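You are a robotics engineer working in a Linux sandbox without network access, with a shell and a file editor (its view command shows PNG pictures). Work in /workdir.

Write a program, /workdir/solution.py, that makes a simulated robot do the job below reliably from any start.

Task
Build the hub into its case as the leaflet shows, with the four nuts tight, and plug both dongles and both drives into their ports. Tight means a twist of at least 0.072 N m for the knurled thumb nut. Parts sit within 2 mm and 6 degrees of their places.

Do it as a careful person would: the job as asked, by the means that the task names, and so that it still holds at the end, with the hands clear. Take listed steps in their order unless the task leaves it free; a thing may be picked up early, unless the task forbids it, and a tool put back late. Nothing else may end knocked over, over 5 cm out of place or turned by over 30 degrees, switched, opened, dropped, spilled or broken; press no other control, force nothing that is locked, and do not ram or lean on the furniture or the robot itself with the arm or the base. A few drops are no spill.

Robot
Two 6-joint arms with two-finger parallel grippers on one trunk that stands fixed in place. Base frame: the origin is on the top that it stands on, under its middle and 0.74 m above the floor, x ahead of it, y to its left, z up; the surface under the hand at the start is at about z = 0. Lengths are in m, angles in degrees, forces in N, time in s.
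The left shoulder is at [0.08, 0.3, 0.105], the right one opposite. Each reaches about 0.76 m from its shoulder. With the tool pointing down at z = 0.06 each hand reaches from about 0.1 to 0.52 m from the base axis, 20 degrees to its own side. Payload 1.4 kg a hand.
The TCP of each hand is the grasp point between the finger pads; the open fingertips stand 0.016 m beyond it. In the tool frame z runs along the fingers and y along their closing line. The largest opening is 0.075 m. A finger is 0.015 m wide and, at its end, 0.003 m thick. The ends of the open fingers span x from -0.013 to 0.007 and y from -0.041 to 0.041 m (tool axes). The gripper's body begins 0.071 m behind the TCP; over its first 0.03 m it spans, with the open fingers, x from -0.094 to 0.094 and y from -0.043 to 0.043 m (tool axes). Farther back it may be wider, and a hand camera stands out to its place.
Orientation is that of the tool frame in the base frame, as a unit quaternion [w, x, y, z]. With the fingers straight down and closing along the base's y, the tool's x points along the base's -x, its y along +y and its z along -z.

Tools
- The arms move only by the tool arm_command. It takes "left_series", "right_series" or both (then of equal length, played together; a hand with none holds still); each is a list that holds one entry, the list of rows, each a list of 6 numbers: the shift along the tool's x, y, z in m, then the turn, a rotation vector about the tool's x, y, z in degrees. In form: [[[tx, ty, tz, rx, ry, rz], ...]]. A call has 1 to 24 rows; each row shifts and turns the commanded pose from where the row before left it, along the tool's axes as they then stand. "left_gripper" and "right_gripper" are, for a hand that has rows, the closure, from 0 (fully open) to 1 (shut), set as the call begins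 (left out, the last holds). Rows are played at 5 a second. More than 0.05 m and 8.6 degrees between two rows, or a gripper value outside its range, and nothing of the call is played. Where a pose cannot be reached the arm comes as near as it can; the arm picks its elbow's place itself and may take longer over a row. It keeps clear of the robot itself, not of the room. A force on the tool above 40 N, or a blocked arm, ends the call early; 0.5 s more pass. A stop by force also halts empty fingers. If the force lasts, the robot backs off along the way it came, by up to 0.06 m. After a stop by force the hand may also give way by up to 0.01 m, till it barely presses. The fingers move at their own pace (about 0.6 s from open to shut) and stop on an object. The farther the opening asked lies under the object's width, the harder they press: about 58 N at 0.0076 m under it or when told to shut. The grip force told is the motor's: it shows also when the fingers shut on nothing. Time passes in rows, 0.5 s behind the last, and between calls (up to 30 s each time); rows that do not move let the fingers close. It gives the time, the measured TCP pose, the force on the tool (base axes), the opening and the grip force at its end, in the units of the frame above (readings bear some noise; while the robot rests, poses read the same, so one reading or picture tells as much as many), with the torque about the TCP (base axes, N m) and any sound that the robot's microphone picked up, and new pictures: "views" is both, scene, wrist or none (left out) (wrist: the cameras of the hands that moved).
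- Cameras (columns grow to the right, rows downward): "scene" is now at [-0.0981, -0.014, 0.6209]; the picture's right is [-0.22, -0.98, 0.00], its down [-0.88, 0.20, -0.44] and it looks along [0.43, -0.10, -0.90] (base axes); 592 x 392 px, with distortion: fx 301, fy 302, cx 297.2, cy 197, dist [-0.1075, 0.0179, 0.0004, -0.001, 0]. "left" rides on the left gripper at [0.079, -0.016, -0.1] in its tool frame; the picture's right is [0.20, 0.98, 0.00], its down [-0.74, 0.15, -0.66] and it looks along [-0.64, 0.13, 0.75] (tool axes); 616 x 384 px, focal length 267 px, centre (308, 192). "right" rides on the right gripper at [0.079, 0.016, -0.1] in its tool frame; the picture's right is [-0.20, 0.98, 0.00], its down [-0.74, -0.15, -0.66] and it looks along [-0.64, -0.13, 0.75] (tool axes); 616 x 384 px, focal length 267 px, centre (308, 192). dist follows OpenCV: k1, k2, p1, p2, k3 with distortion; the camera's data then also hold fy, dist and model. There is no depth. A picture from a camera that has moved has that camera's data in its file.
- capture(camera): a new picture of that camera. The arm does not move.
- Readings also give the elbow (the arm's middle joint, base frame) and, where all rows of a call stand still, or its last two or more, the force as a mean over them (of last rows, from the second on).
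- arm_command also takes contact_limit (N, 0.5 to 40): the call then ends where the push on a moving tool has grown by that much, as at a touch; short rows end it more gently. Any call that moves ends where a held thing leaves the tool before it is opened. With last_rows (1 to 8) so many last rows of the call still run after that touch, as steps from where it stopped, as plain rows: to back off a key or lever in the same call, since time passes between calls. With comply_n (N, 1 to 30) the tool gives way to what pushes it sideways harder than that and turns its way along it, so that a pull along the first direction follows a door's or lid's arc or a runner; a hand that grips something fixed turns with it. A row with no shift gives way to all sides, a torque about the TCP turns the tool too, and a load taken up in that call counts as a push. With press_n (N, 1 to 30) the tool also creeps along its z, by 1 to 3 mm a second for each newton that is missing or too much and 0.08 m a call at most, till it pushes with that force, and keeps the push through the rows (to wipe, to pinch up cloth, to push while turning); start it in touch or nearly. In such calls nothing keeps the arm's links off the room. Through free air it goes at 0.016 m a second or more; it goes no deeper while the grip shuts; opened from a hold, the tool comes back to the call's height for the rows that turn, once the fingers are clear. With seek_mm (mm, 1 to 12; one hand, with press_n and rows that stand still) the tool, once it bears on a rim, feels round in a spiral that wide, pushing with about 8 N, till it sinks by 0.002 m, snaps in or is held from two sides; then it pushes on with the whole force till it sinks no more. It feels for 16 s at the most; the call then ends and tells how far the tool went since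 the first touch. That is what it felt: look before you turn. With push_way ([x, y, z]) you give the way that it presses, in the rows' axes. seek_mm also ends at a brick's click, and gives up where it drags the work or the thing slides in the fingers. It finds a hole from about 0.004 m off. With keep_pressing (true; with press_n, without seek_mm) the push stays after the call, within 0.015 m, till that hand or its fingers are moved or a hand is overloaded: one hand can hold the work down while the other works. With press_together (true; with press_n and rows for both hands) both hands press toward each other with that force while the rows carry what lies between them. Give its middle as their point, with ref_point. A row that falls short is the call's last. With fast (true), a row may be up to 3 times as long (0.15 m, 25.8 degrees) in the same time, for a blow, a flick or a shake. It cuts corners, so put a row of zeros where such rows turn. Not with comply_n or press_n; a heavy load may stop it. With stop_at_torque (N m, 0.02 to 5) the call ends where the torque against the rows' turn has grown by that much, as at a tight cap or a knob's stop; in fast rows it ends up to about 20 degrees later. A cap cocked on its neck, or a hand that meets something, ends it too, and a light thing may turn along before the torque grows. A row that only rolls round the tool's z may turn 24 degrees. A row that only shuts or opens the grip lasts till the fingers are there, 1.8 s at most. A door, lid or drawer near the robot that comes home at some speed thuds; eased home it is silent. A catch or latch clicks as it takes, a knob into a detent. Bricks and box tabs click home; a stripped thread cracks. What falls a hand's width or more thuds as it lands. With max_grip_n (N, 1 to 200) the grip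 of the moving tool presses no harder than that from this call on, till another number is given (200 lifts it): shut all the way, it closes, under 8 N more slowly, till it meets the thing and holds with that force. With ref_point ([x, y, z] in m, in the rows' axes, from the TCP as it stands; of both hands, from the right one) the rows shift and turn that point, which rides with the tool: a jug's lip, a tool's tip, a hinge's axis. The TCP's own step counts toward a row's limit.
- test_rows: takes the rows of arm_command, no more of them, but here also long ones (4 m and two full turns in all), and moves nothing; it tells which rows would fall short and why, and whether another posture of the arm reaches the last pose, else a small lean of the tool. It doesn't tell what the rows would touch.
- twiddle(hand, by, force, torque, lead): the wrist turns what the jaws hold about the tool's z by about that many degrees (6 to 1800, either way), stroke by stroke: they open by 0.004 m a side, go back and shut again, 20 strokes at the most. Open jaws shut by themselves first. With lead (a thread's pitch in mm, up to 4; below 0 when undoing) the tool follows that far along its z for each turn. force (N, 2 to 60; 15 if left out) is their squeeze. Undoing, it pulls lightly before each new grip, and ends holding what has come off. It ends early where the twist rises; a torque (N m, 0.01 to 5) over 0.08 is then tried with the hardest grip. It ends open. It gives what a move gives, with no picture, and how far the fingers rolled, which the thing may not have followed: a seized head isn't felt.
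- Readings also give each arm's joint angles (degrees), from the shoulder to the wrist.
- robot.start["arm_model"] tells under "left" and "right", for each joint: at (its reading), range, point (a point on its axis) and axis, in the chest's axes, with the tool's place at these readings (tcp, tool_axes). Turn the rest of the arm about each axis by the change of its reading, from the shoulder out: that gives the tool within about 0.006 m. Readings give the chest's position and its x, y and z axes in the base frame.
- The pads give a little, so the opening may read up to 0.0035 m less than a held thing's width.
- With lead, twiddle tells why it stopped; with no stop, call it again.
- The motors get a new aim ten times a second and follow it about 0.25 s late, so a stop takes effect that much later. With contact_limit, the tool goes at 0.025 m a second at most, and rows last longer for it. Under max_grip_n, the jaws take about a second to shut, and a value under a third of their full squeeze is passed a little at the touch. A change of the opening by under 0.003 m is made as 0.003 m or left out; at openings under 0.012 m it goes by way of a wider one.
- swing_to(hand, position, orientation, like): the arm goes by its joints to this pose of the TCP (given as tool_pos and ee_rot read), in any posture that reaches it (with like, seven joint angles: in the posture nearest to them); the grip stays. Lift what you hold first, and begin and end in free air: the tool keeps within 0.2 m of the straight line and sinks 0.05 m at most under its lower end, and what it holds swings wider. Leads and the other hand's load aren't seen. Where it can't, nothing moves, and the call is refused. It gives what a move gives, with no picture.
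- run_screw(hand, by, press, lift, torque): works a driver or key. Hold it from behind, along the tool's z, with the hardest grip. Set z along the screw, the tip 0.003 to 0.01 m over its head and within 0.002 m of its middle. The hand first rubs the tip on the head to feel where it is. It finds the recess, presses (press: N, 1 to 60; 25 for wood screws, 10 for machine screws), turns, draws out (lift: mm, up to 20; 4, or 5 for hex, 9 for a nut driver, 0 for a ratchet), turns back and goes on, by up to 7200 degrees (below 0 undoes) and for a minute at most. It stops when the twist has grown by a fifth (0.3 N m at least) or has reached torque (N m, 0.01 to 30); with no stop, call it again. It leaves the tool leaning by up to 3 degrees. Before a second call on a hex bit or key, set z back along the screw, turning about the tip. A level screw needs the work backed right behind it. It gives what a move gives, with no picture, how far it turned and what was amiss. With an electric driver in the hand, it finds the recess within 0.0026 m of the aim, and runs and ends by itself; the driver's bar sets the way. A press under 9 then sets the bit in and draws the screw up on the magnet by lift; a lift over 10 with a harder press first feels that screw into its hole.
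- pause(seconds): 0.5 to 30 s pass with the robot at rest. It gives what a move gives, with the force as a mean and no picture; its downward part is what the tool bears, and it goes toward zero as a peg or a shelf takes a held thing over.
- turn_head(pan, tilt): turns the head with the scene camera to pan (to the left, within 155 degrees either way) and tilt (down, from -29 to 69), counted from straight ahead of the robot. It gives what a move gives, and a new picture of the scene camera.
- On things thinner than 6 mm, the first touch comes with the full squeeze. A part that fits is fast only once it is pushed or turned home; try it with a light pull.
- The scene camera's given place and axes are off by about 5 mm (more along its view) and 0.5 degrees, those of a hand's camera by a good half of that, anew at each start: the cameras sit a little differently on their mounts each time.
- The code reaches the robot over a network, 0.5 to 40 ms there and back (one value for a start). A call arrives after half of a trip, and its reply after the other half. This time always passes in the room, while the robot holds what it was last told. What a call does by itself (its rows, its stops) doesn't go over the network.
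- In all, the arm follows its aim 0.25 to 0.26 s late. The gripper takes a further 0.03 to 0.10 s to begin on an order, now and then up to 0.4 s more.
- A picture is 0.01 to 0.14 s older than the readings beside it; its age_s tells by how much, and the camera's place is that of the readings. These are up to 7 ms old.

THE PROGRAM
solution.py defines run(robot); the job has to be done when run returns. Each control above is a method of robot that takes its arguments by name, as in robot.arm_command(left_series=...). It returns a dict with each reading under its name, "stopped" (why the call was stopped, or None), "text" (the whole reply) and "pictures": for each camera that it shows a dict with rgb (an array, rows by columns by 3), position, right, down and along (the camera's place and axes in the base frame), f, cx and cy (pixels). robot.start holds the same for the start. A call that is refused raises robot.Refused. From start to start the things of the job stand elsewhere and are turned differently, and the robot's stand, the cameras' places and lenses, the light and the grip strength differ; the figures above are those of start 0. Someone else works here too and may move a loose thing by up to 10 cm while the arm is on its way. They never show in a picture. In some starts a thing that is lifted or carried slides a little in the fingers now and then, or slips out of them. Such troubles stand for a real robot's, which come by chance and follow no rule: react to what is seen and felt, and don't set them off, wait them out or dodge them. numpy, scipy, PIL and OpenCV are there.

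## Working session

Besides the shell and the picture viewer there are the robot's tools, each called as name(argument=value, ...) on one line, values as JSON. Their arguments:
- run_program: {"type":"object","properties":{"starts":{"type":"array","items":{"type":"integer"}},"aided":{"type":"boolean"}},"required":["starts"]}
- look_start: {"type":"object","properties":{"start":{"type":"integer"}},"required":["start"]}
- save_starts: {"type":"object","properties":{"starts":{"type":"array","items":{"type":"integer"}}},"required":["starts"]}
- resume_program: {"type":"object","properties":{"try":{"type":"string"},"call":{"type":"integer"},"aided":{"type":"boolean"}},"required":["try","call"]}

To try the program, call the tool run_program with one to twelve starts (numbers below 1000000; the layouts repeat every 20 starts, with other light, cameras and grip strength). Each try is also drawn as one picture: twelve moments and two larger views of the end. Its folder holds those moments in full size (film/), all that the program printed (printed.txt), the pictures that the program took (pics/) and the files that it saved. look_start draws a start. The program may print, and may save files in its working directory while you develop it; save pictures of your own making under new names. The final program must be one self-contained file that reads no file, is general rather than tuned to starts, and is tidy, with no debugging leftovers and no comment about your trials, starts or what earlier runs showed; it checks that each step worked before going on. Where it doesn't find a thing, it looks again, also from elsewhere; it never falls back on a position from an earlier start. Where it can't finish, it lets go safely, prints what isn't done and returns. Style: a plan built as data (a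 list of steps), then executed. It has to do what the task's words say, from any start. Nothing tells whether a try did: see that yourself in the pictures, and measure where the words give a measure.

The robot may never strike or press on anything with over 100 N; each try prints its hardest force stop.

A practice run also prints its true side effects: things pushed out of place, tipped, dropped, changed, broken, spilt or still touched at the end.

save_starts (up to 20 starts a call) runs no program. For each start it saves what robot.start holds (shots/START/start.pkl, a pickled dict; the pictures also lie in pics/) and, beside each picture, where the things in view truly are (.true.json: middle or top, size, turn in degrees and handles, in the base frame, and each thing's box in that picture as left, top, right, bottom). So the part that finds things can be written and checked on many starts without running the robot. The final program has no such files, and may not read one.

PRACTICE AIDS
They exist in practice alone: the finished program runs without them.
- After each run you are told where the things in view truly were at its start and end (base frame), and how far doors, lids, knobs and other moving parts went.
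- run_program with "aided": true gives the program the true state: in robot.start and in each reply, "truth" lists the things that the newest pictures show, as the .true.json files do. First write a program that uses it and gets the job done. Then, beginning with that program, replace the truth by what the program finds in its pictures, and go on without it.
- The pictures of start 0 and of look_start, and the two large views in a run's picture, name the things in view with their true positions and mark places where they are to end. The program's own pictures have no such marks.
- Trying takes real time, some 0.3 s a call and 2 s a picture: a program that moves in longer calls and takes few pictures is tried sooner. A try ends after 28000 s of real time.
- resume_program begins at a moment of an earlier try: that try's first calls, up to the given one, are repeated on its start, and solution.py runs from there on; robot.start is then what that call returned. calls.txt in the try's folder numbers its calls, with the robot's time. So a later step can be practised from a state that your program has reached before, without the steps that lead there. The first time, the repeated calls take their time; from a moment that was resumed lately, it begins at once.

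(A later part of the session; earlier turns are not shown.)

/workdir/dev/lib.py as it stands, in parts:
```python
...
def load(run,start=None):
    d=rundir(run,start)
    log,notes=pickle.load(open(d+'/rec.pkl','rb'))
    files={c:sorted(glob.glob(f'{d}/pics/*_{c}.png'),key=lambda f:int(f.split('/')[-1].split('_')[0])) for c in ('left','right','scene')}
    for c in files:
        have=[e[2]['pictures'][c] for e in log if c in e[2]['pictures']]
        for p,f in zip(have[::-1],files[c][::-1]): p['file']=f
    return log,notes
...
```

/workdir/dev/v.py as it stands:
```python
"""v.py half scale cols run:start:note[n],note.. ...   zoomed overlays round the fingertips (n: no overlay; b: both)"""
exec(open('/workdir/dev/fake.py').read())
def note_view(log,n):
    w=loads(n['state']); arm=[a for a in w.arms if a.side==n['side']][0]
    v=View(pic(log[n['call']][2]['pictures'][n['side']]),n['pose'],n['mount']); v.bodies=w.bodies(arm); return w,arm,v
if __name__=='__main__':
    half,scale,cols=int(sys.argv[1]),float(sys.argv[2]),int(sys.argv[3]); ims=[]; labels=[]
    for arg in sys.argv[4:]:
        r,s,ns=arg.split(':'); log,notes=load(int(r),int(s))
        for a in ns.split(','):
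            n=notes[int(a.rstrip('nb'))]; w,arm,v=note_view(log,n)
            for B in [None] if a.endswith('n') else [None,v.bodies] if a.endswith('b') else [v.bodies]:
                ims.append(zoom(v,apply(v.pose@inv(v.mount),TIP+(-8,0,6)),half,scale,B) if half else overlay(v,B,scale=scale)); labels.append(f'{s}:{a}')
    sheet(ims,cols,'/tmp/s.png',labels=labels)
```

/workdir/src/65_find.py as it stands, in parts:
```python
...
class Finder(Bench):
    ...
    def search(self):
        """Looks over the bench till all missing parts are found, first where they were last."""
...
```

run_program(starts=[22,23,26,27,29,31,32,33,36,39], aided=true)

```text
start 22: the program ran to its end; ended at 632 s after 309 calls; force stops 0; side effects: none; picture: runs/030_start22/film.png
truly, at the start (base frame, m): soldered hub middle [0.321, 0.08, 0.028], turned -90.0 degrees; case cover middle [0.321, -0.19, 0.026], turned -90.0 degrees; knurled thumb nut middle [0.463, -0.164, 0.015], turned -32.0 degrees; knurled thumb nut middle [0.439, 0.161, 0.015], turned 110.0 degrees; short dongle middle [0.399, 0.055, 0.023], turned -90.0 degrees; long drive middle [0.387, -0.21, 0.023], turned -90.0 degrees; short dongle middle [0.399, -0.165, 0.023], turned -90.0 degrees; long drive middle [0.387, 0.1, 0.023], turned -90.0 degrees; yellow towel middle [0.311, 0.331, 0.022], its own corners [[0.363, 0.442, 0.007], [0.267, 0.43, 0.001], [0.25, 0.373, 0.009], [0.389, 0.239, 0.001]], 20% lying open; case bottom middle [0.311, -0.055, 0.043], turned -90.0 degrees; case kit board middle [0.321, -0.055, 0.015], turned -90.0 degrees; hub case leaflet middle [0.597, -0.032, 0.133], turned -90.0 degrees; teal t-shirt middle [0.268, -0.629, 0.046], its own corners (two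 of the hem, then the upper outer ends) [[0.169, -0.586, 0.002], [0.201, -0.605, 0.001], [0.171, -0.669, 0.03], [0.171, -0.654, 0.004]], the middle of its top edge [0.326, -0.65, 0.078], 12% lying open
truly, at the end (base frame, m): soldered hub middle [0.312, -0.055, 0.044], turned -90.0 degrees; case cover middle [0.321, -0.19, 0.026], turned -90.0 degrees; short spacer middle [0.335, -0.078, 0.036], turned -156.0 degrees; short spacer middle [0.335, -0.032, 0.036], turned -45.0 degrees; short spacer middle [0.288, -0.032, 0.036], turned -23.0 degrees; short spacer middle [0.288, -0.079, 0.036], turned -142.0 degrees; knurled thumb nut middle [0.463, -0.164, 0.015], turned -32.0 degrees; knurled thumb nut middle [0.37, -0.049, 0.015], turned 147.0 degrees; knurled thumb nut middle [0.439, 0.161, 0.015], turned 110.0 degrees; short dongle middle [0.399, 0.055, 0.023], turned -90.0 degrees; long drive middle [0.387, -0.21, 0.023], turned -90.0 degrees; short dongle middle [0.399, -0.165, 0.023], turned -90.0 degrees; long drive middle [0.387, 0.1, 0.023], turned -90.0 degrees; teal t-shirt middle [0.268, -0.629, 0.046], its own corners (two of the hem, then the upper outer ends) [[0.169, -0.586, 0.002], [0.201, -0.605, 0.001], [0.171, -0.669, 0.03], [0.171, -0.654, 0.004]], the middle of its top edge [0.326, -0.65, 0.078], 12% lying open; yellow towel middle [0.311, 0.331, 0.022], its own corners [[0.363, 0.442, 0.007], [0.267, 0.43, 0.001], [0.25, 0.373, 0.009], [0.389, 0.239, 0.001]], 20% lying open; case bottom middle [0.311, -0.055, 0.043], turned -90.0 degrees
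[297] RETRY no hand can move the long spacer
[299] RETRY no hand can move the long spacer
[301] RETRY no hand can move the long spacer
[303] RETRY no hand can move the long spacer
[305] RETRY no hand can move the long spacer
[309] ENDED no hand can move the long spacer
[293] STEP 8 stack long spacer [23.4 23.4 15.6]

start 23: the program ran to its end; ended at 3677 s after 1842 calls; force stops 1, the hardest at 40 N; side effects: none; picture: runs/030_start23/film.png
truly, at the start (base frame, m): soldered hub middle [0.371, 0.08, 0.028], turned -90.0 degrees; case cover middle [0.371, -0.19, 0.026], turned -90.0 degrees; knurled thumb nut middle [0.389, -0.108, 0.015], turned -18.0 degrees; short dongle middle [0.449, 0.055, 0.023], turned -90.0 degrees; long drive middle [0.437, -0.21, 0.023], turned -90.0 degrees; short dongle middle [0.449, -0.165, 0.023], turned -90.0 degrees; long drive middle [0.437, 0.1, 0.023], turned -90.0 degrees; yellow towel middle [0.361, 0.331, 0.022], its own corners [[0.413, 0.442, 0.007], [0.317, 0.43, 0.001], [0.3, 0.373, 0.009], [0.439, 0.239, 0.001]], 20% lying open; case bottom middle [0.361, -0.055, 0.043], turned -90.0 degrees; case kit board middle [0.371, -0.055, 0.015], turned -90.0 degrees; teal t-shirt middle [0.318, -0.629, 0.046], its own corners (two of the hem, then the upper outer ends) [[0.219, -0.586, 0.002], [0.251, -0.605, 0.001], [0.221, -0.669, 0.03], [0.221, -0.654, 0.004]], the middle of its top edge [0.376, -0.65, 0.078], 12% lying open; hub case leaflet middle [0.64, -0.036, 0.133], turned -89.0 degrees
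truly, at the end (base frame, m): soldered hub middle [0.361, -0.056, 0.044], turned -90.0 degrees; case cover middle [0.361, -0.056, 0.055], turned -90.0 degrees; long spacer middle [0.338, -0.08, 0.047], turned -5.0 degrees; long spacer middle [0.384, -0.033, 0.047], turned -19.0 degrees; long spacer middle [0.384, -0.08, 0.047], turned 22.0 degrees; short spacer middle [0.338, -0.08, 0.036], turned -155.0 degrees; knurled thumb nut middle [0.384, -0.033, 0.061], turned 50.0 degrees; knurled thumb nut middle [0.338, -0.079, 0.061], turned 39.0 degrees; knurled thumb nut middle [0.384, -0.079, 0.061], turned -55.0 degrees; short dongle middle [0.275, -0.014, 0.014], turned -150.0 degrees; long drive middle [0.437, -0.212, 0.023], turned -90.0 degrees; short dongle middle [0.305, 0.023, 0.014], turned -60.0 degrees; long drive middle [0.437, 0.098, 0.023], turned -90.0 degrees; teal t-shirt middle [0.318, -0.629, 0.046], its own corners (two of the hem, then the upper outer ends) [[0.219, -0.586, 0.002], [0.251, -0.605, 0.001], [0.221, -0.669, 0.03], [0.221, -0.654, 0.004]], the middle of its top edge [0.376, -0.65, 0.078], 12% lying open; yellow towel middle [0.361, 0.331, 0.022], its own corners [[0.413, 0.442, 0.007], [0.317, 0.43, 0.001], [0.3, 0.373, 0.009], [0.439, 0.239, 0.001]], 20% lying open; blue test lead middle [0.393, 0.77, 0.002]
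[1411] RETRY the dongle is not to be found
[1522] RETRY the dongle is not to be found
[1630] RETRY the dongle is not to be found
[1734] RETRY the dongle is not to be found
[1837] RETRY the dongle is not to be found
[1842] ENDED the dongle is not to be found
[1011] STEP 14 plug_in dongle [-11.85  41.5   12.45]

start 26: the program ran to its end; ended at 2087 s after 949 calls; force stops 0; side effects: none; picture: runs/030_start26/film.png
truly, at the start (base frame, m): soldered hub middle [0.371, 0.18, 0.028], turned -90.0 degrees; case cover middle [0.371, -0.09, 0.026], turned -90.0 degrees; knurled thumb nut middle [0.489, 0.065, 0.015], turned 50.0 degrees; knurled thumb nut middle [0.41, 0.129, 0.015], turned -80.0 degrees; knurled thumb nut middle [0.503, 0.11, 0.015], turned 29.0 degrees; short dongle middle [0.449, 0.155, 0.023], turned -90.0 degrees; long drive middle [0.437, -0.11, 0.023], turned -90.0 degrees; short dongle middle [0.449, -0.065, 0.023], turned -90.0 degrees; long drive middle [0.437, 0.2, 0.023], turned -90.0 degrees; yellow towel middle [0.361, 0.431, 0.022], its own corners [[0.413, 0.542, 0.007], [0.317, 0.53, 0.001], [0.3, 0.473, 0.009], [0.439, 0.339, 0.001]], 20% lying open; teal t-shirt middle [0.318, -0.529, 0.046], its own corners (two of the hem, then the upper outer ends) [[0.219, -0.486, 0.002], [0.251, -0.505, 0.001], [0.221, -0.569, 0.03], [0.221, -0.554, 0.004]], the middle of its top edge [0.376, -0.55, 0.078], 12% lying open; case bottom middle [0.361, 0.045, 0.043], turned -90.0 degrees; case kit board middle [0.371, 0.045, 0.015], turned -90.0 degrees; hub case leaflet middle [0.65, 0.035, 0.133], turned -90.0 degrees
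truly, at the end (base frame, m): soldered hub middle [0.361, 0.045, 0.044], turned -90.0 degrees; case cover middle [0.371, -0.09, 0.026], turned -90.0 degrees; short spacer middle [0.384, 0.022, 0.036], turned -108.0 degrees; long spacer middle [0.159, 0.094, 0.006], turned -178.0 degrees; short spacer middle [0.337, 0.022, 0.036], turned 163.0 degrees; long spacer middle [0.156, 0.006, 0.006], turned -95.0 degrees; long spacer middle [0.198, 0.205, 0.006], turned 129.0 degrees; knurled thumb nut middle [0.489, 0.065, 0.015], turned 50.0 degrees; knurled thumb nut middle [0.5, 0.016, 0.015], turned -55.0 degrees; knurled thumb nut middle [0.503, 0.11, 0.015], turned 29.0 degrees; short dongle middle [0.449, 0.155, 0.023], turned -90.0 degrees; long drive middle [0.437, -0.11, 0.023], turned -90.0 degrees; short dongle middle [0.449, -0.065, 0.023], turned -90.0 degrees; long drive middle [0.437, 0.2, 0.023], turned -90.0 degrees; teal t-shirt middle [0.318, -0.529, 0.046], its own corners (two of the hem, then the upper outer ends) [[0.219, -0.486, 0.002], [0.251, -0.505, 0.001], [0.221, -0.569, 0.03], [0.221, -0.554, 0.004]], the middle of its top edge [0.376, -0.55, 0.078], 12% lying open; yellow towel middle [0.361, 0.431, 0.022], its own corners [[0.413, 0.542, 0.007], [0.317, 0.53, 0.001], [0.3, 0.473, 0.009], [0.439, 0.339, 0.001]], 20% lying open
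[530] RETRY the hub is not to be found
[634] RETRY the hub is not to be found
[731] RETRY the hub is not to be found
[835] RETRY the hub is not to be found
[944] RETRY the hub is not to be found
[949] ENDED the hub is not to be found
[253] STEP 4 stack hub [0.  0.  8.8]

start 27: the program ran to its end; ended at 4464 s after 2262 calls; force stops 1, the hardest at 40 N; side effects: none; picture: runs/030_start27/film.png
truly, at the start (base frame, m): soldered hub middle [0.371, 0.13, 0.028], turned -90.0 degrees; case cover middle [0.371, -0.14, 0.026], turned -90.0 degrees; knurled thumb nut middle [0.451, 0.207, 0.015], turned -100.0 degrees; short dongle middle [0.449, 0.105, 0.023], turned -90.0 degrees; long drive middle [0.437, -0.16, 0.023], turned -90.0 degrees; short dongle middle [0.449, -0.115, 0.023], turned -90.0 degrees; long drive middle [0.437, 0.15, 0.023], turned -90.0 degrees; yellow towel middle [0.361, 0.381, 0.022], its own corners [[0.413, 0.492, 0.007], [0.317, 0.48, 0.001], [0.3, 0.423, 0.009], [0.439, 0.289, 0.001]], 20% lying open; teal t-shirt middle [0.318, -0.579, 0.046], its own corners (two of the hem, then the upper outer ends) [[0.219, -0.536, 0.002], [0.251, -0.555, 0.001], [0.221, -0.619, 0.03], [0.221, -0.604, 0.004]], the middle of its top edge [0.376, -0.6, 0.078], 12% lying open; case bottom middle [0.361, -0.005, 0.043], turned -90.0 degrees; case kit board middle [0.371, -0.005, 0.015], turned -90.0 degrees; hub case leaflet middle [0.643, -0.021, 0.133], turned -89.0 degrees
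truly, at the end (base frame, m): soldered hub middle [0.362, -0.007, 0.044], turned -90.0 degrees; case cover middle [0.362, -0.007, 0.055], turned -90.0 degrees; long spacer middle [0.386, -0.03, 0.047], turned 22.0 degrees; long spacer middle [0.385, 0.017, 0.047], turned -8.0 degrees; short spacer middle [0.386, -0.03, 0.036], turned -134.0 degrees; long spacer middle [0.339, 0.017, 0.047], turned 116.0 degrees; knurled thumb nut middle [0.385, 0.016, 0.061], turned 75.0 degrees; knurled thumb nut middle [0.339, 0.016, 0.061], turned -157.0 degrees; knurled thumb nut middle [0.385, -0.03, 0.061], turned 81.0 degrees; short dongle middle [0.351, 0.028, 0.044], turned -180.0 degrees; long drive middle [0.374, 0.039, 0.044], turned 180.0 degrees; short dongle middle [0.374, -0.04, 0.044], turned 0.0 degrees; long drive middle [0.437, 0.135, 0.018], turned -146.0 degrees; teal t-shirt middle [0.318, -0.579, 0.046], its own corners (two of the hem, then the upper outer ends) [[0.219, -0.536, 0.002], [0.251, -0.555, 0.001], [0.221, -0.619, 0.03], [0.221, -0.604, 0.004]], the middle of its top edge [0.376, -0.6, 0.078], 12% lying open; yellow towel middle [0.361, 0.381, 0.022], its own corners [[0.413, 0.492, 0.007], [0.317, 0.48, 0.001], [0.3, 0.423, 0.009], [0.439, 0.289, 0.001]], 20% lying open
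[1815] RETRY the blue drive is not to be found
[1917] RETRY the blue drive is not to be found
[2029] RETRY the blue drive is not to be found
[2141] RETRY the blue drive is not to be found
[2257] RETRY the blue drive is not to be found
[2262] ENDED the blue drive is not to be found
[1608] STEP 17 plug_in blue drive [-11.85 -65.5   12.45]

start 29: the program ran to its end; ended at 3726 s after 1844 calls; force stops 1, the hardest at 40 N; side effects: none; picture: runs/030_start29/film.png
truly, at the start (base frame, m): soldered hub middle [0.371, 0.08, 0.028], turned -90.0 degrees; case cover middle [0.371, -0.19, 0.026], turned -90.0 degrees; knurled thumb nut middle [0.407, 0.187, 0.005], turned -136.0 degrees; knurled thumb nut middle [0.364, 0.176, 0.006], turned -151.0 degrees; knurled thumb nut middle [0.46, -0.253, 0.015], turned 3.0 degrees; knurled thumb nut middle [0.504, -0.081, 0.015], turned -164.0 degrees; short dongle middle [0.449, 0.055, 0.023], turned -90.0 degrees; long drive middle [0.437, -0.21, 0.023], turned -90.0 degrees; short dongle middle [0.449, -0.165, 0.023], turned -90.0 degrees; long drive middle [0.437, 0.1, 0.023], turned -90.0 degrees; yellow towel middle [0.361, 0.331, 0.022], its own corners [[0.413, 0.442, 0.007], [0.317, 0.43, 0.001], [0.3, 0.373, 0.009], [0.439, 0.239, 0.001]], 20% lying open; case bottom middle [0.361, -0.055, 0.043], turned -90.0 degrees; case kit board middle [0.371, -0.055, 0.015], turned -90.0 degrees; teal t-shirt middle [0.318, -0.629, 0.046], its own corners (two of the hem, then the upper outer ends) [[0.219, -0.586, 0.002], [0.251, -0.605, 0.001], [0.221, -0.669, 0.03], [0.221, -0.654, 0.004]], the middle of its top edge [0.376, -0.65, 0.078], 12% lying open; hub case leaflet middle [0.644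, -0.034, 0.133], turned -89.0 degrees
truly, at the end (base frame, m): soldered hub middle [0.361, -0.056, 0.044], turned -90.0 degrees; case cover middle [0.361, -0.056, 0.055], turned -90.0 degrees; long spacer middle [0.337, -0.079, 0.047], turned -4.0 degrees; long spacer middle [0.384, -0.032, 0.047], turned 111.0 degrees; short spacer middle [0.337, -0.032, 0.036], turned -50.0 degrees; long spacer middle [0.337, -0.032, 0.047], turned -50.0 degrees; short spacer middle [0.337, -0.078, 0.036], turned 154.0 degrees; knurled thumb nut middle [0.384, -0.032, 0.061], turned 101.0 degrees; knurled thumb nut middle [0.337, -0.079, 0.061], turned 79.0 degrees; knurled thumb nut middle [0.337, -0.032, 0.061], turned -6.0 degrees; short dongle middle [0.274, -0.013, 0.014], turned -150.0 degrees; long drive middle [0.437, -0.211, 0.023], turned -90.0 degrees; short dongle middle [0.303, 0.026, 0.014], turned -60.0 degrees; long drive middle [0.437, 0.099, 0.023], turned -90.0 degrees; teal t-shirt middle [0.318, -0.629, 0.046], its own corners (two of the hem, then the upper outer ends) [[0.219, -0.586, 0.002], [0.251, -0.605, 0.001], [0.221, -0.669, 0.03], [0.221, -0.654, 0.004]], the middle of its top edge [0.376, -0.65, 0.078], 12% lying open; yellow towel middle [0.361, 0.331, 0.022], its own corners [[0.413, 0.442, 0.007], [0.317, 0.43, 0.001], [0.3, 0.373, 0.009], [0.439, 0.239, 0.001]], 20% lying open
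[1405] RETRY the dongle is not to be found
[1516] RETRY the dongle is not to be found
[1628] RETRY the dongle is not to be found
[1739] RETRY the dongle is not to be found
[1839] RETRY the dongle is not to be found
[1844] ENDED the dongle is not to be found
[1044] STEP 14 plug_in dongle [-11.85  41.5   12.45]

start 31: the program ran to its end; ended at 548 s after 275 calls; force stops 0; side effects: none; picture: runs/030_start31/film.png
truly, at the start (base frame, m): soldered hub middle [0.271, 0.08, 0.028], turned -90.0 degrees; case cover middle [0.271, -0.19, 0.026], turned -90.0 degrees; long spacer middle [0.114, 0.093, 0.003], turned 92.0 degrees; knurled thumb nut middle [0.233, -0.186, 0.015], turned -10.0 degrees; knurled thumb nut middle [0.262, -0.134, 0.015], turned -104.0 degrees; knurled thumb nut middle [0.243, -0.232, 0.015], turned 67.0 degrees; knurled thumb nut middle [0.406, -0.247, 0.015], turned -22.0 degrees; short dongle middle [0.349, 0.055, 0.023], turned -90.0 degrees; long drive middle [0.337, -0.21, 0.023], turned -90.0 degrees; short dongle middle [0.349, -0.165, 0.023], turned -90.0 degrees; long drive middle [0.337, 0.1, 0.023], turned -90.0 degrees; yellow towel middle [0.261, 0.331, 0.022], its own corners [[0.313, 0.442, 0.007], [0.217, 0.43, 0.001], [0.2, 0.373, 0.009], [0.339, 0.239, 0.001]], 20% lying open; hub case leaflet middle [0.536, -0.061, 0.133], turned -91.0 degrees; case bottom middle [0.261, -0.055, 0.043], turned -90.0 degrees; case kit board middle [0.271, -0.055, 0.015], turned -90.0 degrees; teal t-shirt middle [0.218, -0.629, 0.046], its own corners (two of the hem, then the upper outer ends) [[0.119, -0.586, 0.002], [0.151, -0.605, 0.001], [0.121, -0.669, 0.03], [0.121, -0.654, 0.004]], the middle of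 its top edge [0.276, -0.65, 0.078], 12% lying open
truly, at the end (base frame, m): soldered hub middle [0.261, -0.055, 0.044], turned -90.0 degrees; case cover middle [0.27, -0.19, 0.026], turned -90.0 degrees; short spacer middle [0.238, -0.031, 0.036], turned -75.0 degrees; long spacer middle [0.237, -0.078, 0.047], turned 48.0 degrees; short spacer middle [0.284, -0.031, 0.036], turned -148.0 degrees; long spacer middle [0.114, 0.093, 0.003], turned 92.0 degrees; long spacer middle [0.237, -0.031, 0.047], turned -114.0 degrees; short spacer middle [0.284, -0.078, 0.036], turned 173.0 degrees; knurled thumb nut middle [0.203, -0.1, 0.015], turned 2.0 degrees; knurled thumb nut middle [0.261, -0.133, 0.015], turned -104.0 degrees; knurled thumb nut middle [0.242, -0.231, 0.015], turned 67.0 degrees; knurled thumb nut middle [0.405, -0.247, 0.015], turned -22.0 degrees; short dongle middle [0.349, 0.055, 0.023], turned -90.0 degrees; long drive middle [0.336, -0.21, 0.023], turned -90.0 degrees; short dongle middle [0.348, -0.165, 0.023], turned -90.0 degrees; long drive middle [0.337, 0.1, 0.023], turned -90.0 degrees
[262] RETRY no hand can move the long spacer
[264] RETRY no hand can move the long spacer
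[266] RETRY no hand can move the long spacer
[268] RETRY no hand can move the long spacer
[270] RETRY no hand can move the long spacer
[275] ENDED no hand can move the long spacer
[258] STEP 7 stack long spacer [ 23.4 -23.4  15.6]

start 32: the program ran to its end; ended at 3740 s after 1864 calls; force stops 1, the hardest at 40 N; side effects: none; picture: runs/030_start32/film.png
truly, at the start (base frame, m): soldered hub middle [0.271, 0.18, 0.028], turned -90.0 degrees; case cover middle [0.271, -0.09, 0.026], turned -90.0 degrees; knurled thumb nut middle [0.231, 0.127, 0.015], turned 30.0 degrees; knurled thumb nut middle [0.392, 0.033, 0.015], turned -53.0 degrees; knurled thumb nut middle [0.266, -0.018, 0.015], turned 177.0 degrees; knurled thumb nut middle [0.228, -0.004, 0.015], turned -177.0 degrees; short dongle middle [0.349, 0.155, 0.023], turned -90.0 degrees; long drive middle [0.337, -0.11, 0.023], turned -90.0 degrees; short dongle middle [0.349, -0.065, 0.023], turned -90.0 degrees; long drive middle [0.337, 0.2, 0.023], turned -90.0 degrees; yellow towel middle [0.261, 0.431, 0.022], its own corners [[0.313, 0.542, 0.007], [0.217, 0.53, 0.001], [0.2, 0.473, 0.009], [0.339, 0.339, 0.001]], 20% lying open; hub case leaflet middle [0.543, 0.069, 0.133], turned -91.0 degrees; teal t-shirt middle [0.218, -0.529, 0.046], its own corners (two of the hem, then the upper outer ends) [[0.119, -0.486, 0.002], [0.151, -0.505, 0.001], [0.121, -0.569, 0.03], [0.121, -0.554, 0.004]], the middle of its top edge [0.276, -0.55, 0.078], 12% lying open; case bottom middle [0.261, 0.045, 0.043], turned -90.0 degrees; case kit board middle [0.271, 0.045, 0.015], turned -90.0 degrees
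truly, at the end (base frame, m): soldered hub middle [0.261, 0.044, 0.044], turned -90.0 degrees; case cover middle [0.261, 0.044, 0.055], turned -90.0 degrees; long spacer middle [0.284, 0.067, 0.047], turned -166.0 degrees; long spacer middle [0.237, 0.021, 0.047], turned -125.0 degrees; short spacer middle [0.284, 0.067, 0.036], turned -19.0 degrees; long spacer middle [0.237, 0.067, 0.047], turned -99.0 degrees; short spacer middle [0.284, 0.021, 0.036], turned -152.0 degrees; long spacer middle [0.284, 0.021, 0.047], turned 151.0 degrees; knurled thumb nut middle [0.238, 0.02, 0.061], turned 34.0 degrees; knurled thumb nut middle [0.284, 0.02, 0.061], turned -57.0 degrees; knurled thumb nut middle [0.238, 0.067, 0.061], turned -152.0 degrees; knurled thumb nut middle [0.284, 0.067, 0.061], turned -113.0 degrees; short dongle middle [0.176, -0.013, 0.014], turned -150.0 degrees; long drive middle [0.337, -0.113, 0.023], turned -90.0 degrees; short dongle middle [0.249, 0.077, 0.044], turned -180.0 degrees; long drive middle [0.337, 0.197, 0.023], turned -90.0 degrees
[1414] RETRY the dongle is not to be found
[1530] RETRY the dongle is not to be found
[1633] RETRY the dongle is not to be found
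[1747] RETRY the dongle is not to be found
[1859] RETRY the dongle is not to be found
[1864] ENDED the dongle is not to be found
[1065] STEP 15 plug_in dongle [ 11.85 -41.5   12.45]

start 33: the program ran to its end; ended at 3867 s after 1977 calls; force stops 1, the hardest at 40 N; side effects: none; picture: runs/030_start33/film.png
truly, at the start (base frame, m): soldered hub middle [0.371, 0.03, 0.028], turned -90.0 degrees; case cover middle [0.371, -0.24, 0.026], turned -90.0 degrees; knurled thumb nut middle [0.439, -0.163, 0.015], turned 142.0 degrees; knurled thumb nut middle [0.463, 0.15, 0.006], turned 149.0 degrees; short dongle middle [0.449, 0.005, 0.023], turned -90.0 degrees; long drive middle [0.437, -0.26, 0.023], turned -90.0 degrees; short dongle middle [0.449, -0.215, 0.023], turned -90.0 degrees; long drive middle [0.437, 0.05, 0.023], turned -90.0 degrees; yellow towel middle [0.361, 0.281, 0.022], its own corners [[0.413, 0.392, 0.007], [0.317, 0.38, 0.001], [0.3, 0.323, 0.009], [0.439, 0.189, 0.001]], 20% lying open; case bottom middle [0.361, -0.105, 0.043], turned -90.0 degrees; case kit board middle [0.371, -0.105, 0.015], turned -90.0 degrees; hub case leaflet middle [0.638, -0.082, 0.133], turned -90.0 degrees; teal t-shirt middle [0.318, -0.679, 0.046], its own corners (two of the hem, then the upper outer ends) [[0.219, -0.636, 0.002], [0.251, -0.655, 0.001], [0.221, -0.719, 0.03], [0.221, -0.704, 0.004]], the middle of its top edge [0.376, -0.7, 0.078], 12% lying open; blue test lead middle [0.393, 0.72, 0.002]
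truly, at the end (base frame, m): soldered hub middle [0.361, -0.107, 0.044], turned -90.0 degrees; case cover middle [0.361, -0.106, 0.055], turned -90.0 degrees; long spacer middle [0.338, -0.13, 0.047], turned 33.0 degrees; short spacer middle [0.384, -0.083, 0.036], turned -137.0 degrees; short spacer middle [0.338, -0.13, 0.036], turned -132.0 degrees; long spacer middle [0.384, -0.083, 0.047], turned -63.0 degrees; knurled thumb nut middle [0.337, -0.13, 0.061], turned -134.0 degrees; short dongle middle [0.267, -0.038, 0.014], turned 151.0 degrees; long drive middle [0.437, -0.263, 0.023], turned -90.0 degrees; short dongle middle [0.328, -0.027, 0.014], turned -60.0 degrees; long drive middle [0.437, 0.048, 0.023], turned -90.0 degrees; teal t-shirt middle [0.318, -0.679, 0.046], its own corners (two of the hem, then the upper outer ends) [[0.219, -0.636, 0.002], [0.251, -0.655, 0.001], [0.221, -0.719, 0.03], [0.221, -0.704, 0.004]], the middle of its top edge [0.376, -0.7, 0.078], 12% lying open; yellow towel middle [0.361, 0.281, 0.022], its own corners [[0.413, 0.392, 0.007], [0.317, 0.38, 0.001], [0.3, 0.323, 0.009], [0.439, 0.189, 0.001]], 20% lying open; blue test lead middle [0.393, 0.72, 0.002]; case bottom middle [0.361, -0.106, 0.043], turned -90.0 degrees; case kit board middle [0.371, -0.106, 0.015], turned -90.0 degrees
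[1544] RETRY the dongle is not to be found
[1651] RETRY the dongle is not to be found
[1758] RETRY the dongle is not to be found
[1868] RETRY the dongle is not to be found
[1972] RETRY the dongle is not to be found
[1977] ENDED the dongle is not to be found
[1136] STEP 14 plug_in dongle [-11.85  41.5   12.45]

start 36: the program ran to its end; ended at 4105 s after 2072 calls; force stops 0; side effects: none; picture: runs/030_start36/film.png
truly, at the start (base frame, m): soldered hub middle [0.321, 0.08, 0.028], turned -90.0 degrees; case cover middle [0.321, -0.19, 0.026], turned -90.0 degrees; long spacer middle [0.165, -0.087, 0.003], turned 90.0 degrees; knurled thumb nut middle [0.28, 0.089, 0.015], turned 135.0 degrees; knurled thumb nut middle [0.373, -0.054, 0.015], turned -2.0 degrees; knurled thumb nut middle [0.467, -0.097, 0.015], turned 168.0 degrees; knurled thumb nut middle [0.316, -0.263, 0.015], turned -172.0 degrees; short dongle middle [0.399, 0.055, 0.023], turned -90.0 degrees; long drive middle [0.387, -0.21, 0.023], turned -90.0 degrees; short dongle middle [0.399, -0.165, 0.023], turned -90.0 degrees; long drive middle [0.387, 0.1, 0.023], turned -90.0 degrees; yellow towel middle [0.311, 0.331, 0.022], its own corners [[0.363, 0.442, 0.007], [0.267, 0.43, 0.001], [0.25, 0.373, 0.009], [0.389, 0.239, 0.001]], 20% lying open; case bottom middle [0.311, -0.055, 0.043], turned -90.0 degrees; case kit board middle [0.321, -0.055, 0.015], turned -90.0 degrees; hub case leaflet middle [0.586, -0.055, 0.133], turned -90.0 degrees; teal t-shirt middle [0.268, -0.629, 0.046], its own corners (two of the hem, then the upper outer ends) [[0.169, -0.586, 0.002], [0.201, -0.605, 0.001], [0.171, -0.669, 0.03], [0.171, -0.654, 0.004]], the middle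 of its top edge [0.326, -0.65, 0.078], 12% lying open
truly, at the end (base frame, m): soldered hub middle [0.311, -0.058, 0.044], turned -90.0 degrees; case cover middle [0.311, -0.057, 0.055], turned -90.0 degrees; short spacer middle [0.334, -0.034, 0.036], turned -79.0 degrees; long spacer middle [0.287, -0.035, 0.047], turned 65.0 degrees; long spacer middle [0.334, -0.034, 0.047], turned 114.0 degrees; short spacer middle [0.287, -0.035, 0.036], turned 21.0 degrees; knurled thumb nut middle [0.334, -0.081, 0.061], turned -130.0 degrees; knurled thumb nut middle [0.288, -0.034, 0.061], turned 26.0 degrees; knurled thumb nut middle [0.334, -0.034, 0.061], turned -71.0 degrees; knurled thumb nut middle [0.288, -0.081, 0.061], turned -68.0 degrees; short dongle middle [0.299, -0.024, 0.044], turned -180.0 degrees; long drive middle [0.387, -0.235, 0.014], turned 90.0 degrees; short dongle middle [0.399, -0.189, 0.014], turned 90.0 degrees; long drive middle [0.387, 0.074, 0.014], turned 91.0 degrees; teal t-shirt middle [0.268, -0.629, 0.046], its own corners (two of the hem, then the upper outer ends) [[0.169, -0.586, 0.002], [0.201, -0.605, 0.001], [0.171, -0.669, 0.03], [0.171, -0.654, 0.004]], the middle of its top edge [0.326, -0.65, 0.078], 12% lying open; yellow towel middle [0.311, 0.331, 0.022], its own corners [[0.363, 0.442, 0.007], [0.267, 0.43, 0.001], [0.25, 0.373, 0.009], [0.389, 0.239, 0.001]], 20% lying open
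[1628] RETRY the dongle is not to be found
[1733] RETRY the dongle is not to be found
[1840] RETRY the dongle is not to be found
[1953] RETRY the dongle is not to be found
[2068] RETRY the dongle is not to be found
[2072] ENDED the dongle is not to be found
[1415] STEP 15 plug_in dongle [ 11.85 -41.5   12.45]

start 39: the program ran to its end; ended at 3586 s after 1848 calls; force stops 0; side effects: none; picture: runs/030_start39/film.png
truly, at the start (base frame, m): soldered hub middle [0.371, 0.23, 0.028], turned -90.0 degrees; case cover middle [0.371, -0.04, 0.026], turned -90.0 degrees; knurled thumb nut middle [0.411, 0.322, 0.006], turned 0.0 degrees; knurled thumb nut middle [0.425, 0.15, 0.015], turned -168.0 degrees; knurled thumb nut middle [0.336, 0.175, 0.015], turned 89.0 degrees; short dongle middle [0.449, 0.205, 0.023], turned -90.0 degrees; long drive middle [0.437, -0.06, 0.023], turned -90.0 degrees; short dongle middle [0.449, -0.015, 0.023], turned -90.0 degrees; long drive middle [0.437, 0.25, 0.023], turned -90.0 degrees; teal t-shirt middle [0.318, -0.479, 0.046], its own corners (two of the hem, then the upper outer ends) [[0.219, -0.436, 0.002], [0.251, -0.455, 0.001], [0.221, -0.519, 0.03], [0.221, -0.504, 0.004]], the middle of its top edge [0.376, -0.5, 0.078], 12% lying open; yellow towel middle [0.361, 0.481, 0.022], its own corners [[0.413, 0.592, 0.007], [0.317, 0.58, 0.001], [0.3, 0.523, 0.009], [0.439, 0.389, 0.001]], 20% lying open; case bottom middle [0.361, 0.095, 0.043], turned -90.0 degrees; case kit board middle [0.371, 0.095, 0.015], turned -90.0 degrees; hub case leaflet middle [0.636, 0.095, 0.133], turned -90.0 degrees
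truly, at the end (base frame, m): soldered hub middle [0.361, 0.092, 0.044], turned -90.0 degrees; case cover middle [0.361, 0.092, 0.055], turned -90.0 degrees; long spacer middle [0.384, 0.069, 0.047], turned -114.0 degrees; long spacer middle [0.337, 0.115, 0.047], turned 9.0 degrees; long spacer middle [0.337, 0.069, 0.047], turned 141.0 degrees; short spacer middle [0.384, 0.116, 0.036], turned -35.0 degrees; long spacer middle [0.384, 0.116, 0.047], turned 68.0 degrees; knurled thumb nut middle [0.384, 0.115, 0.061], turned -34.0 degrees; knurled thumb nut middle [0.384, 0.069, 0.061], turned 145.0 degrees; knurled thumb nut middle [0.337, 0.115, 0.061], turned -158.0 degrees; knurled thumb nut middle [0.338, 0.069, 0.061], turned 125.0 degrees; short dongle middle [0.349, 0.126, 0.044], turned 180.0 degrees; long drive middle [0.438, -0.085, 0.014], turned 90.0 degrees; short dongle middle [0.45, -0.039, 0.014], turned 91.0 degrees; long drive middle [0.437, 0.242, 0.023], turned -90.0 degrees; teal t-shirt middle [0.318, -0.479, 0.046], its own corners (two of the hem, then the upper outer ends) [[0.219, -0.436, 0.002], [0.251, -0.455, 0.001], [0.221, -0.519, 0.03], [0.221, -0.504, 0.004]], the middle of its top edge [0.376, -0.5, 0.078], 12% lying open
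[1416] RETRY the dongle is not to be found
[1526] RETRY the dongle is not to be found
[1628] RETRY the dongle is not to be found
[1735] RETRY the dongle is not to be found
[1843] RETRY the dongle is not to be found
[1848] ENDED the dongle is not to be found
[1201] STEP 15 plug_in dongle [ 11.85 -41.5   12.45]
```

```bash
cd /workdir; for s in 22 23 26 27 29 31 32 33 36 39; do echo "== $s"; grep -E "TROUBLE|   ! |RETRY" runs/030_start$s/log.txt | grep -v "heard: \(a \)\?snap" | cut -c1-210 | head -7; done
```

```text
== 22
[293]   TROUBLE in fetch : no hand can move the long spacer
[293] RETRY no hand can move the long spacer
[295]   TROUBLE in fetch : no hand can move the long spacer
[295] RETRY no hand can move the long spacer
[297]   TROUBLE in fetch : no hand can move the long spacer
[297] RETRY no hand can move the long spacer
[299]   TROUBLE in fetch : no hand can move the long spacer
== 23
[492]   TROUBLE in pick : the nut is not where it was
[492] RETRY the nut is not where it was
[1099]    ! arm_command stopped in row 5 (right hand): the force on the tool passed its limit at 40 N (the readings are from after the stop); the commanded pose is now the measured one ['stops so far: 1, the ha
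[1099]   TROUBLE in plug_in : the left arm did not get through
[1099] RETRY the left arm did not get through
[1100]    ! arm_command None ['stops so far: 1, the hardest at 40 N']
[1101]    ! arm_command None ['stops so far: 1, the hardest at 40 N']
== 26
[292] RETRY the hub is not at its seat
[428]   TROUBLE in find : the hub is not to be found
[428] RETRY the hub is not to be found
[530]   TROUBLE in find : the hub is not to be found
[530] RETRY the hub is not to be found
[634]   TROUBLE in find : the hub is not to be found
[634] RETRY the hub is not to be found
== 27
[656]   TROUBLE in pick : the jaws did not close on the nut
[656] RETRY the jaws did not close on the nut
[1564]    ! arm_command stopped in row 3 (right hand): the force on the tool passed its limit at 40 N (the readings are from after the stop); the commanded pose is now the measured one ['stops so far: 1, the ha
[1564]   TROUBLE in plug_in : the left arm did not get through
[1564] RETRY the left arm did not get through
[1565]    ! arm_command None ['stops so far: 1, the hardest at 40 N']
[1566]    ! arm_command None ['stops so far: 1, the hardest at 40 N']
== 29
[1094]    ! arm_command stopped in row 5 (right hand): the force on the tool passed its limit at 40 N (the readings are from after the stop); the commanded pose is now the measured one ['stops so far: 1, the ha
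[1094]   TROUBLE in plug_in : the left arm did not get through
[1094] RETRY the left arm did not get through
[1095]    ! arm_command None ['stops so far: 1, the hardest at 40 N']
[1096]    ! arm_command None ['stops so far: 1, the hardest at 40 N']
[1097]    ! arm_command None ['stops so far: 1, the hardest at 40 N']
[1098]    ! arm_command None ['stops so far: 1, the hardest at 40 N']
== 31
[258]   TROUBLE in fetch : no hand can move the long spacer
[258] RETRY no hand can move the long spacer
[260]   TROUBLE in fetch : no hand can move the long spacer
[260] RETRY no hand can move the long spacer
[262]   TROUBLE in fetch : no hand can move the long spacer
[262] RETRY no hand can move the long spacer
[264]   TROUBLE in fetch : no hand can move the long spacer
== 32
[85]    ! arm_command None ['right hand out of reach, approached as far as the arm can: row 5 (row 5: joint 6 at its end (1 is at the shoulder); short by 0.001 m and 5.0 degrees)']
[86]   TROUBLE in fly : the right arm did not get through
[89]    ! arm_command None ['right hand out of reach, approached as far as the arm can: row 5 (row 5: joint 6 at its end (1 is at the shoulder); short by 0.017 m and 0.0 degrees)']
[90]   TROUBLE in fly : the right arm did not get through
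[91]    ! arm_command None ['right hand out of reach, approached as far as the arm can: row 5 (row 5: joint 6 at its end (1 is at the shoulder); short by 0.018 m and 0.0 degrees)']
[92]   TROUBLE in fly : the right arm did not get through
[649]    ! arm_command None ['left hand out of reach, approached as far as the arm can: row 1 (row 1: joint 6 at its end (1 is at the shoulder); short by 0.002 m and 5.0 degrees)']
== 33
[356]   TROUBLE in pick : the jaws did not close on the long spacer
[356] RETRY the jaws did not close on the long spacer
[938]   TROUBLE in pick : the nut has slipped out of the fingers
[938] RETRY the nut has slipped out of the fingers
[1122]    ! arm_command None ['right hand out of reach, approached as far as the arm can: row 1 (row 1: joint 6 at its end (1 is at the shoulder); short by 0.003 m and 5.0 degrees)']
[1122]   TROUBLE in screw : the right arm did not get through
[1122] RETRY the right arm did not get through
== 36
[331]    ! arm_command None ['right hand out of reach, approached as far as the arm can: row 5 (row 5: joint 6 at its end (1 is at the shoulder); short by 0.004 m and 1.0 degrees)']
[331]   TROUBLE in stack : the right arm did not get through
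[331] RETRY the right arm did not get through
[808]    ! arm_command None ['right hand out of reach, approached as far as the arm can: row 1 (row 1: joint 6 at its end (1 is at the shoulder); short by 0.003 m and 5.0 degrees)']
[808]   TROUBLE in screw : the right arm did not get through
[808] RETRY the right arm did not get through
[1419]   TROUBLE in pick : the dongle is not where it was
== 39
[922]    ! arm_command None ['left hand out of reach, approached as far as the arm can: row 1 (row 1: joint 6 at its end (1 is at the shoulder); short by 0.003 m and 4.0 degrees)']
[922]   TROUBLE in screw : the left arm did not get through
[922] RETRY the left arm did not get through
[1204]   TROUBLE in pick : the dongle is not where it was
[1204] RETRY the dongle is not where it was
[1310]   TROUBLE in find : the dongle is not to be found
[1310] RETRY the dongle is not to be found
```

```bash
cd /workdir && cat > dev/cap.py <<'EOF'
import sys,re,glob,numpy as np
for d in sorted(glob.glob(f'/workdir/runs/{int(sys.argv[1]):03d}_start*')):
    L=open(d+'/log.txt').read().split('\n'); res={}
    for i,l in enumerate(L):
        if 'CAPTURE' in l:
            w=l.split(); p=[x for x in L[i-3:i] if 'pushed' in x][-1]
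            dep=[float(x) for x in re.search(r'pushed \[([^\]]*)\]',p).group(1).split()]
            res.setdefault((w[2],w[3]),[]).append((float(w[4]),float(w[5]),dep[-1],float(w[6]),float(w[8])))
    for k,v in res.items():
        v=np.array(v); print(d[-2:],k,len(v))
        xs=sorted(set(v[:,3].round(1))); 
        st=0.7 if k[0]=='dongle' else 1; n=2 if k[0]=='dongle' else 1
        for zi in range(n,-n-1,-1):
            print('    z%+.1f '%(zi*st),' '.join(next(('%4.1f'%r[2] for r in v if round(r[3]/st)==xi and round(r[4]/st)==zi),'   -') for xi in range(-n,n+1)))
EOF
python dev/cap.py 30
```

```text
23 ('dongle', 'left') 7
    z+1.4   3.1    -    -  0.7    -
    z+0.7     -    -    -    -    -
    z+0.0     -    -  2.5  0.9    -
    z-0.7   3.4    -  3.0    -    -
    z-1.4     -    -    -  3.4    -
27 ('dongle', 'left') 25
    z+1.4  -0.1  2.6  2.9  2.9  1.3
    z+0.7   3.8  0.5  3.6  1.0  0.4
    z+0.0   3.0  3.3  2.2  0.1  1.3
    z-0.7   3.2  3.5  3.5  3.0  1.2
    z-1.4   3.4  3.9  3.4  0.3  1.8
27 ('dongle', 'right') 25
    z+1.4   1.0  3.0  0.5  2.1 -0.2
    z+0.7  -0.2  0.8  2.9  2.6  3.2
    z+0.0   0.8 -0.7  2.6  2.8  3.0
    z-0.7   1.5 -0.1  2.2  3.6  2.9
    z-1.4   1.2  2.6  8.5  4.0  3.4
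27 ('reddrive', 'left') 5
    z+1.0   3.1  3.6  1.3
    z+0.0     -  3.7    -
    z-1.0     -  3.5    -
29 ('dongle', 'left') 3
    z+1.4     -    -    -    -    -
    z+0.7     -    -    -    -    -
    z+0.0     -    -  3.6  1.1    -
    z-0.7   3.8    -    -    -    -
    z-1.4     -    -    -    -    -
32 ('dongle', 'left') 5
    z+1.4   0.8    -    -    -    -
    z+0.7     -    -    -    -    -
    z+0.0     -    -  3.5  3.9    -
    z-0.7   3.6    -    -    -    -
    z-1.4     -    -    -  8.1    -
33 ('dongle', 'left') 8
    z+1.4   2.3    -    -  4.7    -
    z+0.7     -    -    -    -    -
    z+0.0     -    -  4.3  4.0    -
    z-0.7   4.9    -  2.3    -    -
    z-1.4     -    -  2.6  2.1    -
36 ('dongle', 'left') 25
    z+1.4   0.3  3.2  3.4  3.1  1.1
    z+0.7   1.0  3.1  3.4  3.3  0.9
    z+0.0   3.2  3.2 -0.1  0.1  1.2
    z-0.7   2.3  3.9  3.6  0.7  1.4
    z-1.4   9.0  3.9  0.8  0.1  1.4
39 ('dongle', 'left') 25
    z+1.4   0.5  0.9  1.3  3.3  1.8
    z+0.7   1.2  0.8  2.2  1.0  3.4
    z+0.0   1.4  1.5 -0.2  2.8  1.8
    z-0.7   0.2  1.6  3.0  3.7  2.0
    z-1.4   0.9  4.2  3.9  3.3  4.8
```

```bash
cd /workdir && cat dev/g.sh dev/tr.py; python - <<'EOF'
import pickle,numpy as np
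np.set_printoptions(precision=1,suppress=True,linewidth=200)
log,notes=pickle.load(open('runs/030_start29/rec.pkl','rb'))
for i in range(1058,1098):
    n,k,r=log[i]
    if n=='capture': continue
    s=[x for x in k if 'series' in x]
    print(i,s[0][0],len(k[s[0]][0]),'L',np.array(r['left_wrist_force']),1000*np.array(r['left_tool_pos']),'R',np.array(r['right_wrist_force']),1000*np.array(r['right_tool_pos']),r['clock'])
print(log[0][2]['arm_model']['left']['range'])
for s,i in ((33,1122),(36,331),(36,808),(39,922),(32,85)):
    log,notes=pickle.load(open(f'runs/030_start{s}/rec.pkl','rb')); r=log[i][2]; print(s,i,r['left_joint angles'],r['right_joint angles'])
EOF
```

```text
#!/bin/bash
# g.sh run start from to [pattern] [width]
f=$(ls -d /workdir/runs/$(printf %03d $1)_start$2)/log.txt
awk -v a=$3 -v b=$4 '{n=substr($1,2)+0; if ($1 ~ /^\[[0-9]+\]$/) c=n; if (c>=a && c<=b) print}' $f | grep -E "${5:-.}" | sed 's/  */ /g; s/\[ /[/g; s/ \]/]/g' | cut -c1-${6:-170}
"""tr.py run start from to : truth of the held part beside the estimate, at each look"""
exec(open('/workdir/dev/v.py').read().rsplit("\nif __"+"name__",1)[0])
NAMES={'nut':'knurled thumb nut','dongle':'short dongle','red drive':'long drive','blue drive':'long drive','hub':'soldered hub','cover':'case cover'}
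def truths(log,call):
    T=log[call][2].get('truth') or []
    for c in range(call,-1,-1):
        b=[t for t in log[c][2].get('truth') or [] if 'board' in t['name']]
        if b: break
    return [dict(t,c=1000*(np.array(t['centre'])-np.array(b[0]['centre'])*(1,1,0))) for t in T if 'centre' in t], b[0]
if __name__=='__main__':
    log,notes=load(int(sys.argv[1]),int(sys.argv[2]))
    for k,n in enumerate(notes):
        if int(sys.argv[3])<=n['call']<=int(sys.argv[4]) and n['tag']=='load':
            w=loads(n['state']); arm=[a for a in w.arms if a.side==n['side']][0]; P=n['pose']@inv(n['mount'])@arm.load.pose; kind=arm.load.kind
            mid=apply(P,((kind.front+4)/2,0,0) if kind.front else (0,0,0)); T,b=truths(log,n['call'])
            t=min((t for t in T if t['name']==NAMES.get(kind.name,kind.name)),key=lambda t:np.linalg.norm(t['c']-mid),default=None)
            print(n['call'],k,kind.name,'est',mid,'lean %.1f'%lean_of(P),'| true-est',t and (t['c']-mid),t and (t.get('tilt'),t.get('yaw',t.get('turn'))),'board',b['centre'][:2])
1058 r 8 L [-0.2  0.9  0.8] [349.8   3.3  65.5] R [-0.6 -0.6  1.4] [ 368.6 -255.4   25. ] 1958.8
1059 r 20 L [-0.7 -0.1 -0.1] [349.7   3.4  65.3] R [-1.2  1.2 18.6] [ 367.4 -256.4   23.7] 1963.3
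1060 l 2 L [-0.6  1.2  0.5] [348.5   1.2  64.8] R [ 0.4  0.1 18.6] [ 367.4 -256.4   23.7] 1964.3
1062 l 6 L [-1.7 -0.1 -0.7] [346.7  -3.1  63. ] R [-0.1  0.1 19.5] [ 367.4 -256.4   23.7] 1966.3
1063 l 7 L [-2.   1.5 -0.7] [348.   -5.4  66.2] R [-0.2  0.6 18.9] [ 367.4 -256.4   23.7] 1968.2
1064 l 8 L [-1.1  2.  -0.3] [348.2  -5.5  65.9] R [-0.4  1.3 18.8] [ 367.5 -256.4   23.7] 1970.3
1065 l 8 L [-0.3  1.5 -0.3] [348.5  -5.5  65.2] R [ 1.1 -0.1 18.1] [ 367.5 -256.4   23.7] 1972.5
1066 l 6 L [-2.2  2.3  1.4] [348.2  -8.7  65.1] R [-0.1  0.  19.8] [ 367.3 -256.4   23.5] 1974.2
1067 l 7 L [0.1 1.5 1.8] [348.4 -10.   62.9] R [ 0.9 -0.5 18.9] [ 367.1 -256.4   23.3] 1976.2
1068 l 6 L [-0.5  5.9  1.9] [348.4 -10.7  63. ] R [-0.2 -0.2 17.6] [ 367.1 -256.5   23.4] 1977.9
1069 l 13 L [-2.   1.2  0. ] [347.6  -9.3  61.3] R [-0.2  1.2 19. ] [ 366.9 -256.5   23.6] 1981.1
1070 l 3 L [ 4.6 -3.9 -0.9] [347.3  -5.2  63.6] R [-0.7  0.6 19.7] [ 366.9 -256.5   23.7] 1982.2
1072 l 7 L [-0.7  1.9 -0.9] [347.7  -2.9  64.2] R [ 0.2  0.6 18.6] [ 366.9 -256.5   23.7] 1984.3
1073 l 7 L [-1.6  1.6  0.4] [347.3  -4.   65.4] R [-0.4  0.2 18.6] [ 366.9 -256.5   23.7] 1986.3
1074 l 7 L [-1.2  1.4  0.1] [345.9  -6.   67. ] R [-0.7 -0.3 19.6] [ 366.9 -256.5   23.7] 1988.2
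1075 l 7 L [-1.1  1.8  0.4] [346.9  -6.6  66.9] R [-0.5  0.3 19.3] [ 366.9 -256.5   23.7] 1990.2
1076 l 5 L [-1.   2.2  0.3] [345.8  -9.3  65.4] R [-0.9 -0.6 20.5] [ 366.5 -256.2   23.5] 1991.7
1077 l 7 L [-1.   5.4 -0.8] [345.7 -12.2  65.6] R [-1.8 -0.1 18.4] [ 366.4 -256.3   23.4] 1993.7
1078 l 6 L [0.4 5.9 2. ] [345.9 -13.4  65.8] R [-1.9 -0.4 17.7] [ 366.4 -256.3   23.4] 1995.4
1079 l 12 L [-0.2  2.7  1.4] [345.7 -11.9  65.7] R [-1.5 -0.3 19.7] [ 366.3 -256.3   23.4] 1998.4
1080 l 4 L [ 1.4 -1.  -0.3] [348.   -6.5  65.4] R [-0.5 -0.4 18.9] [ 366.2 -256.3   23.6] 1999.7
1082 l 7 L [-1.3  1.8 -1.8] [345.6  -4.4  63.8] R [-1.6  0.4 18.1] [ 366.2 -256.3   23.7] 2001.8
1083 l 8 L [-1.7  1.4 -1.2] [346.2  -5.1  65.1] R [-1.8  0.1 18.1] [ 366.2 -256.3   23.7] 2004.0
1084 l 6 L [-2.3  1.9 -0.6] [345.9  -9.2  65.3] R [-1.3  0.4 17.7] [ 366.1 -256.3   23.5] 2005.7
1085 l 8 L [-1.3  4.8  0.6] [345.4 -12.   65.5] R [-1.7  0.  18.7] [ 366.2 -256.5   23.2] 2007.9
1086 l 6 L [-0.2  7.4  1.1] [345.5 -13.4  65.6] R [ 0.3 -0.1 19. ] [ 366.2 -256.5   23.2] 2009.6
1087 l 12 L [-0.8  1.9  0.9] [345.5 -10.8  65.4] R [-0.3 -0.1 18.6] [ 366.1 -256.5   23.2] 2012.6
1088 l 4 L [-4.2  1.1 -1.4] [346.5  -5.2  64.1] R [-1.8 -0.4 18.6] [ 366.  -256.5   23.5] 2014.0
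1090 l 7 L [-6.5  3.8 -1.7] [349.3  -3.4  64.6] R [-0.4 -0.1 19. ] [ 366.  -256.5   23.6] 2016.2
1091 l 8 L [-0.5  1.2 -0.9] [347.3  -4.5  64.7] R [-1.3 -0.3 19. ] [ 366.  -256.5   23.6] 2018.3
1092 l 7 L [-4.8  3.4 -0.7] [345.8  -5.4  63.7] R [-1.6 -0.9 18.6] [ 366.1 -256.6   23.6] 2020.3
1093 l 8 L [-1.5  1.2 -0.4] [346.6  -5.6  64.5] R [-1.   0.4 19.6] [ 366.1 -256.6   23.6] 2022.4
1094 l 6 L [ 1.2 -0.5  2.7] [347.1  -8.9  65.7] R [-0.2 -0.4  0.5] [ 368.3 -255.7   25.1] 2023.8
1095 l 2 L [ 0.4 -0.2  1. ] [347.1  -8.9  65.8] R [-0.4 -0.3  0.3] [ 368.3 -255.9   25.1] 2024.7
1096 l 6 L [ 4.4 -4.7  1.2] [347.6   4.9  62.5] R [ 0.3 -0.7 -0.3] [ 368.2 -255.9   25. ] 2026.5
1097 l 3 L [ 3.9 -3.7 -1.2] [345.5   5.1  78. ] R [-0.7 -0.1 -0.5] [ 368.2 -255.8   25. ] 2027.6
[[-148.0, 173.0], [-88.0, 118.0], [0.0, 0.0], [2.0, 175.0], [-88.0, 88.0], [2.0, 178.0], [-118.0, 118.0]]
33 1122 [-39.4, -16.5, 0.0, 104.7, 65.0, 91.5, 2.7] [29.1, 23.1, 0.0, 88.4, 69.3, 91.6, 116.3]
36 331 [-37.1, -16.4, 0.0, 104.7, 66.7, 93.3, 3.1] [45.3, 13.9, 0.0, 97.2, 76.4, 104.9, 117.5]
36 808 [-37.5, -15.8, 0.0, 103.9, 66.7, 93.2, 3.0] [44.2, 15.3, 0.0, 98.3, 67.5, 92.8, 116.1]
39 922 [35.3, 18.8, 0.0, 93.9, 68.0, 89.8, -116.0] [-38.8, -14.7, 0.0, 102.6, 66.7, 92.5, 2.8]
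32 85 [-41.1, -16.8, 0.0, 104.9, 66.7, 87.9, 4.1] [66.2, -21.7, 0.0, 134.9, 60.9, 74.9, -117.7]
```

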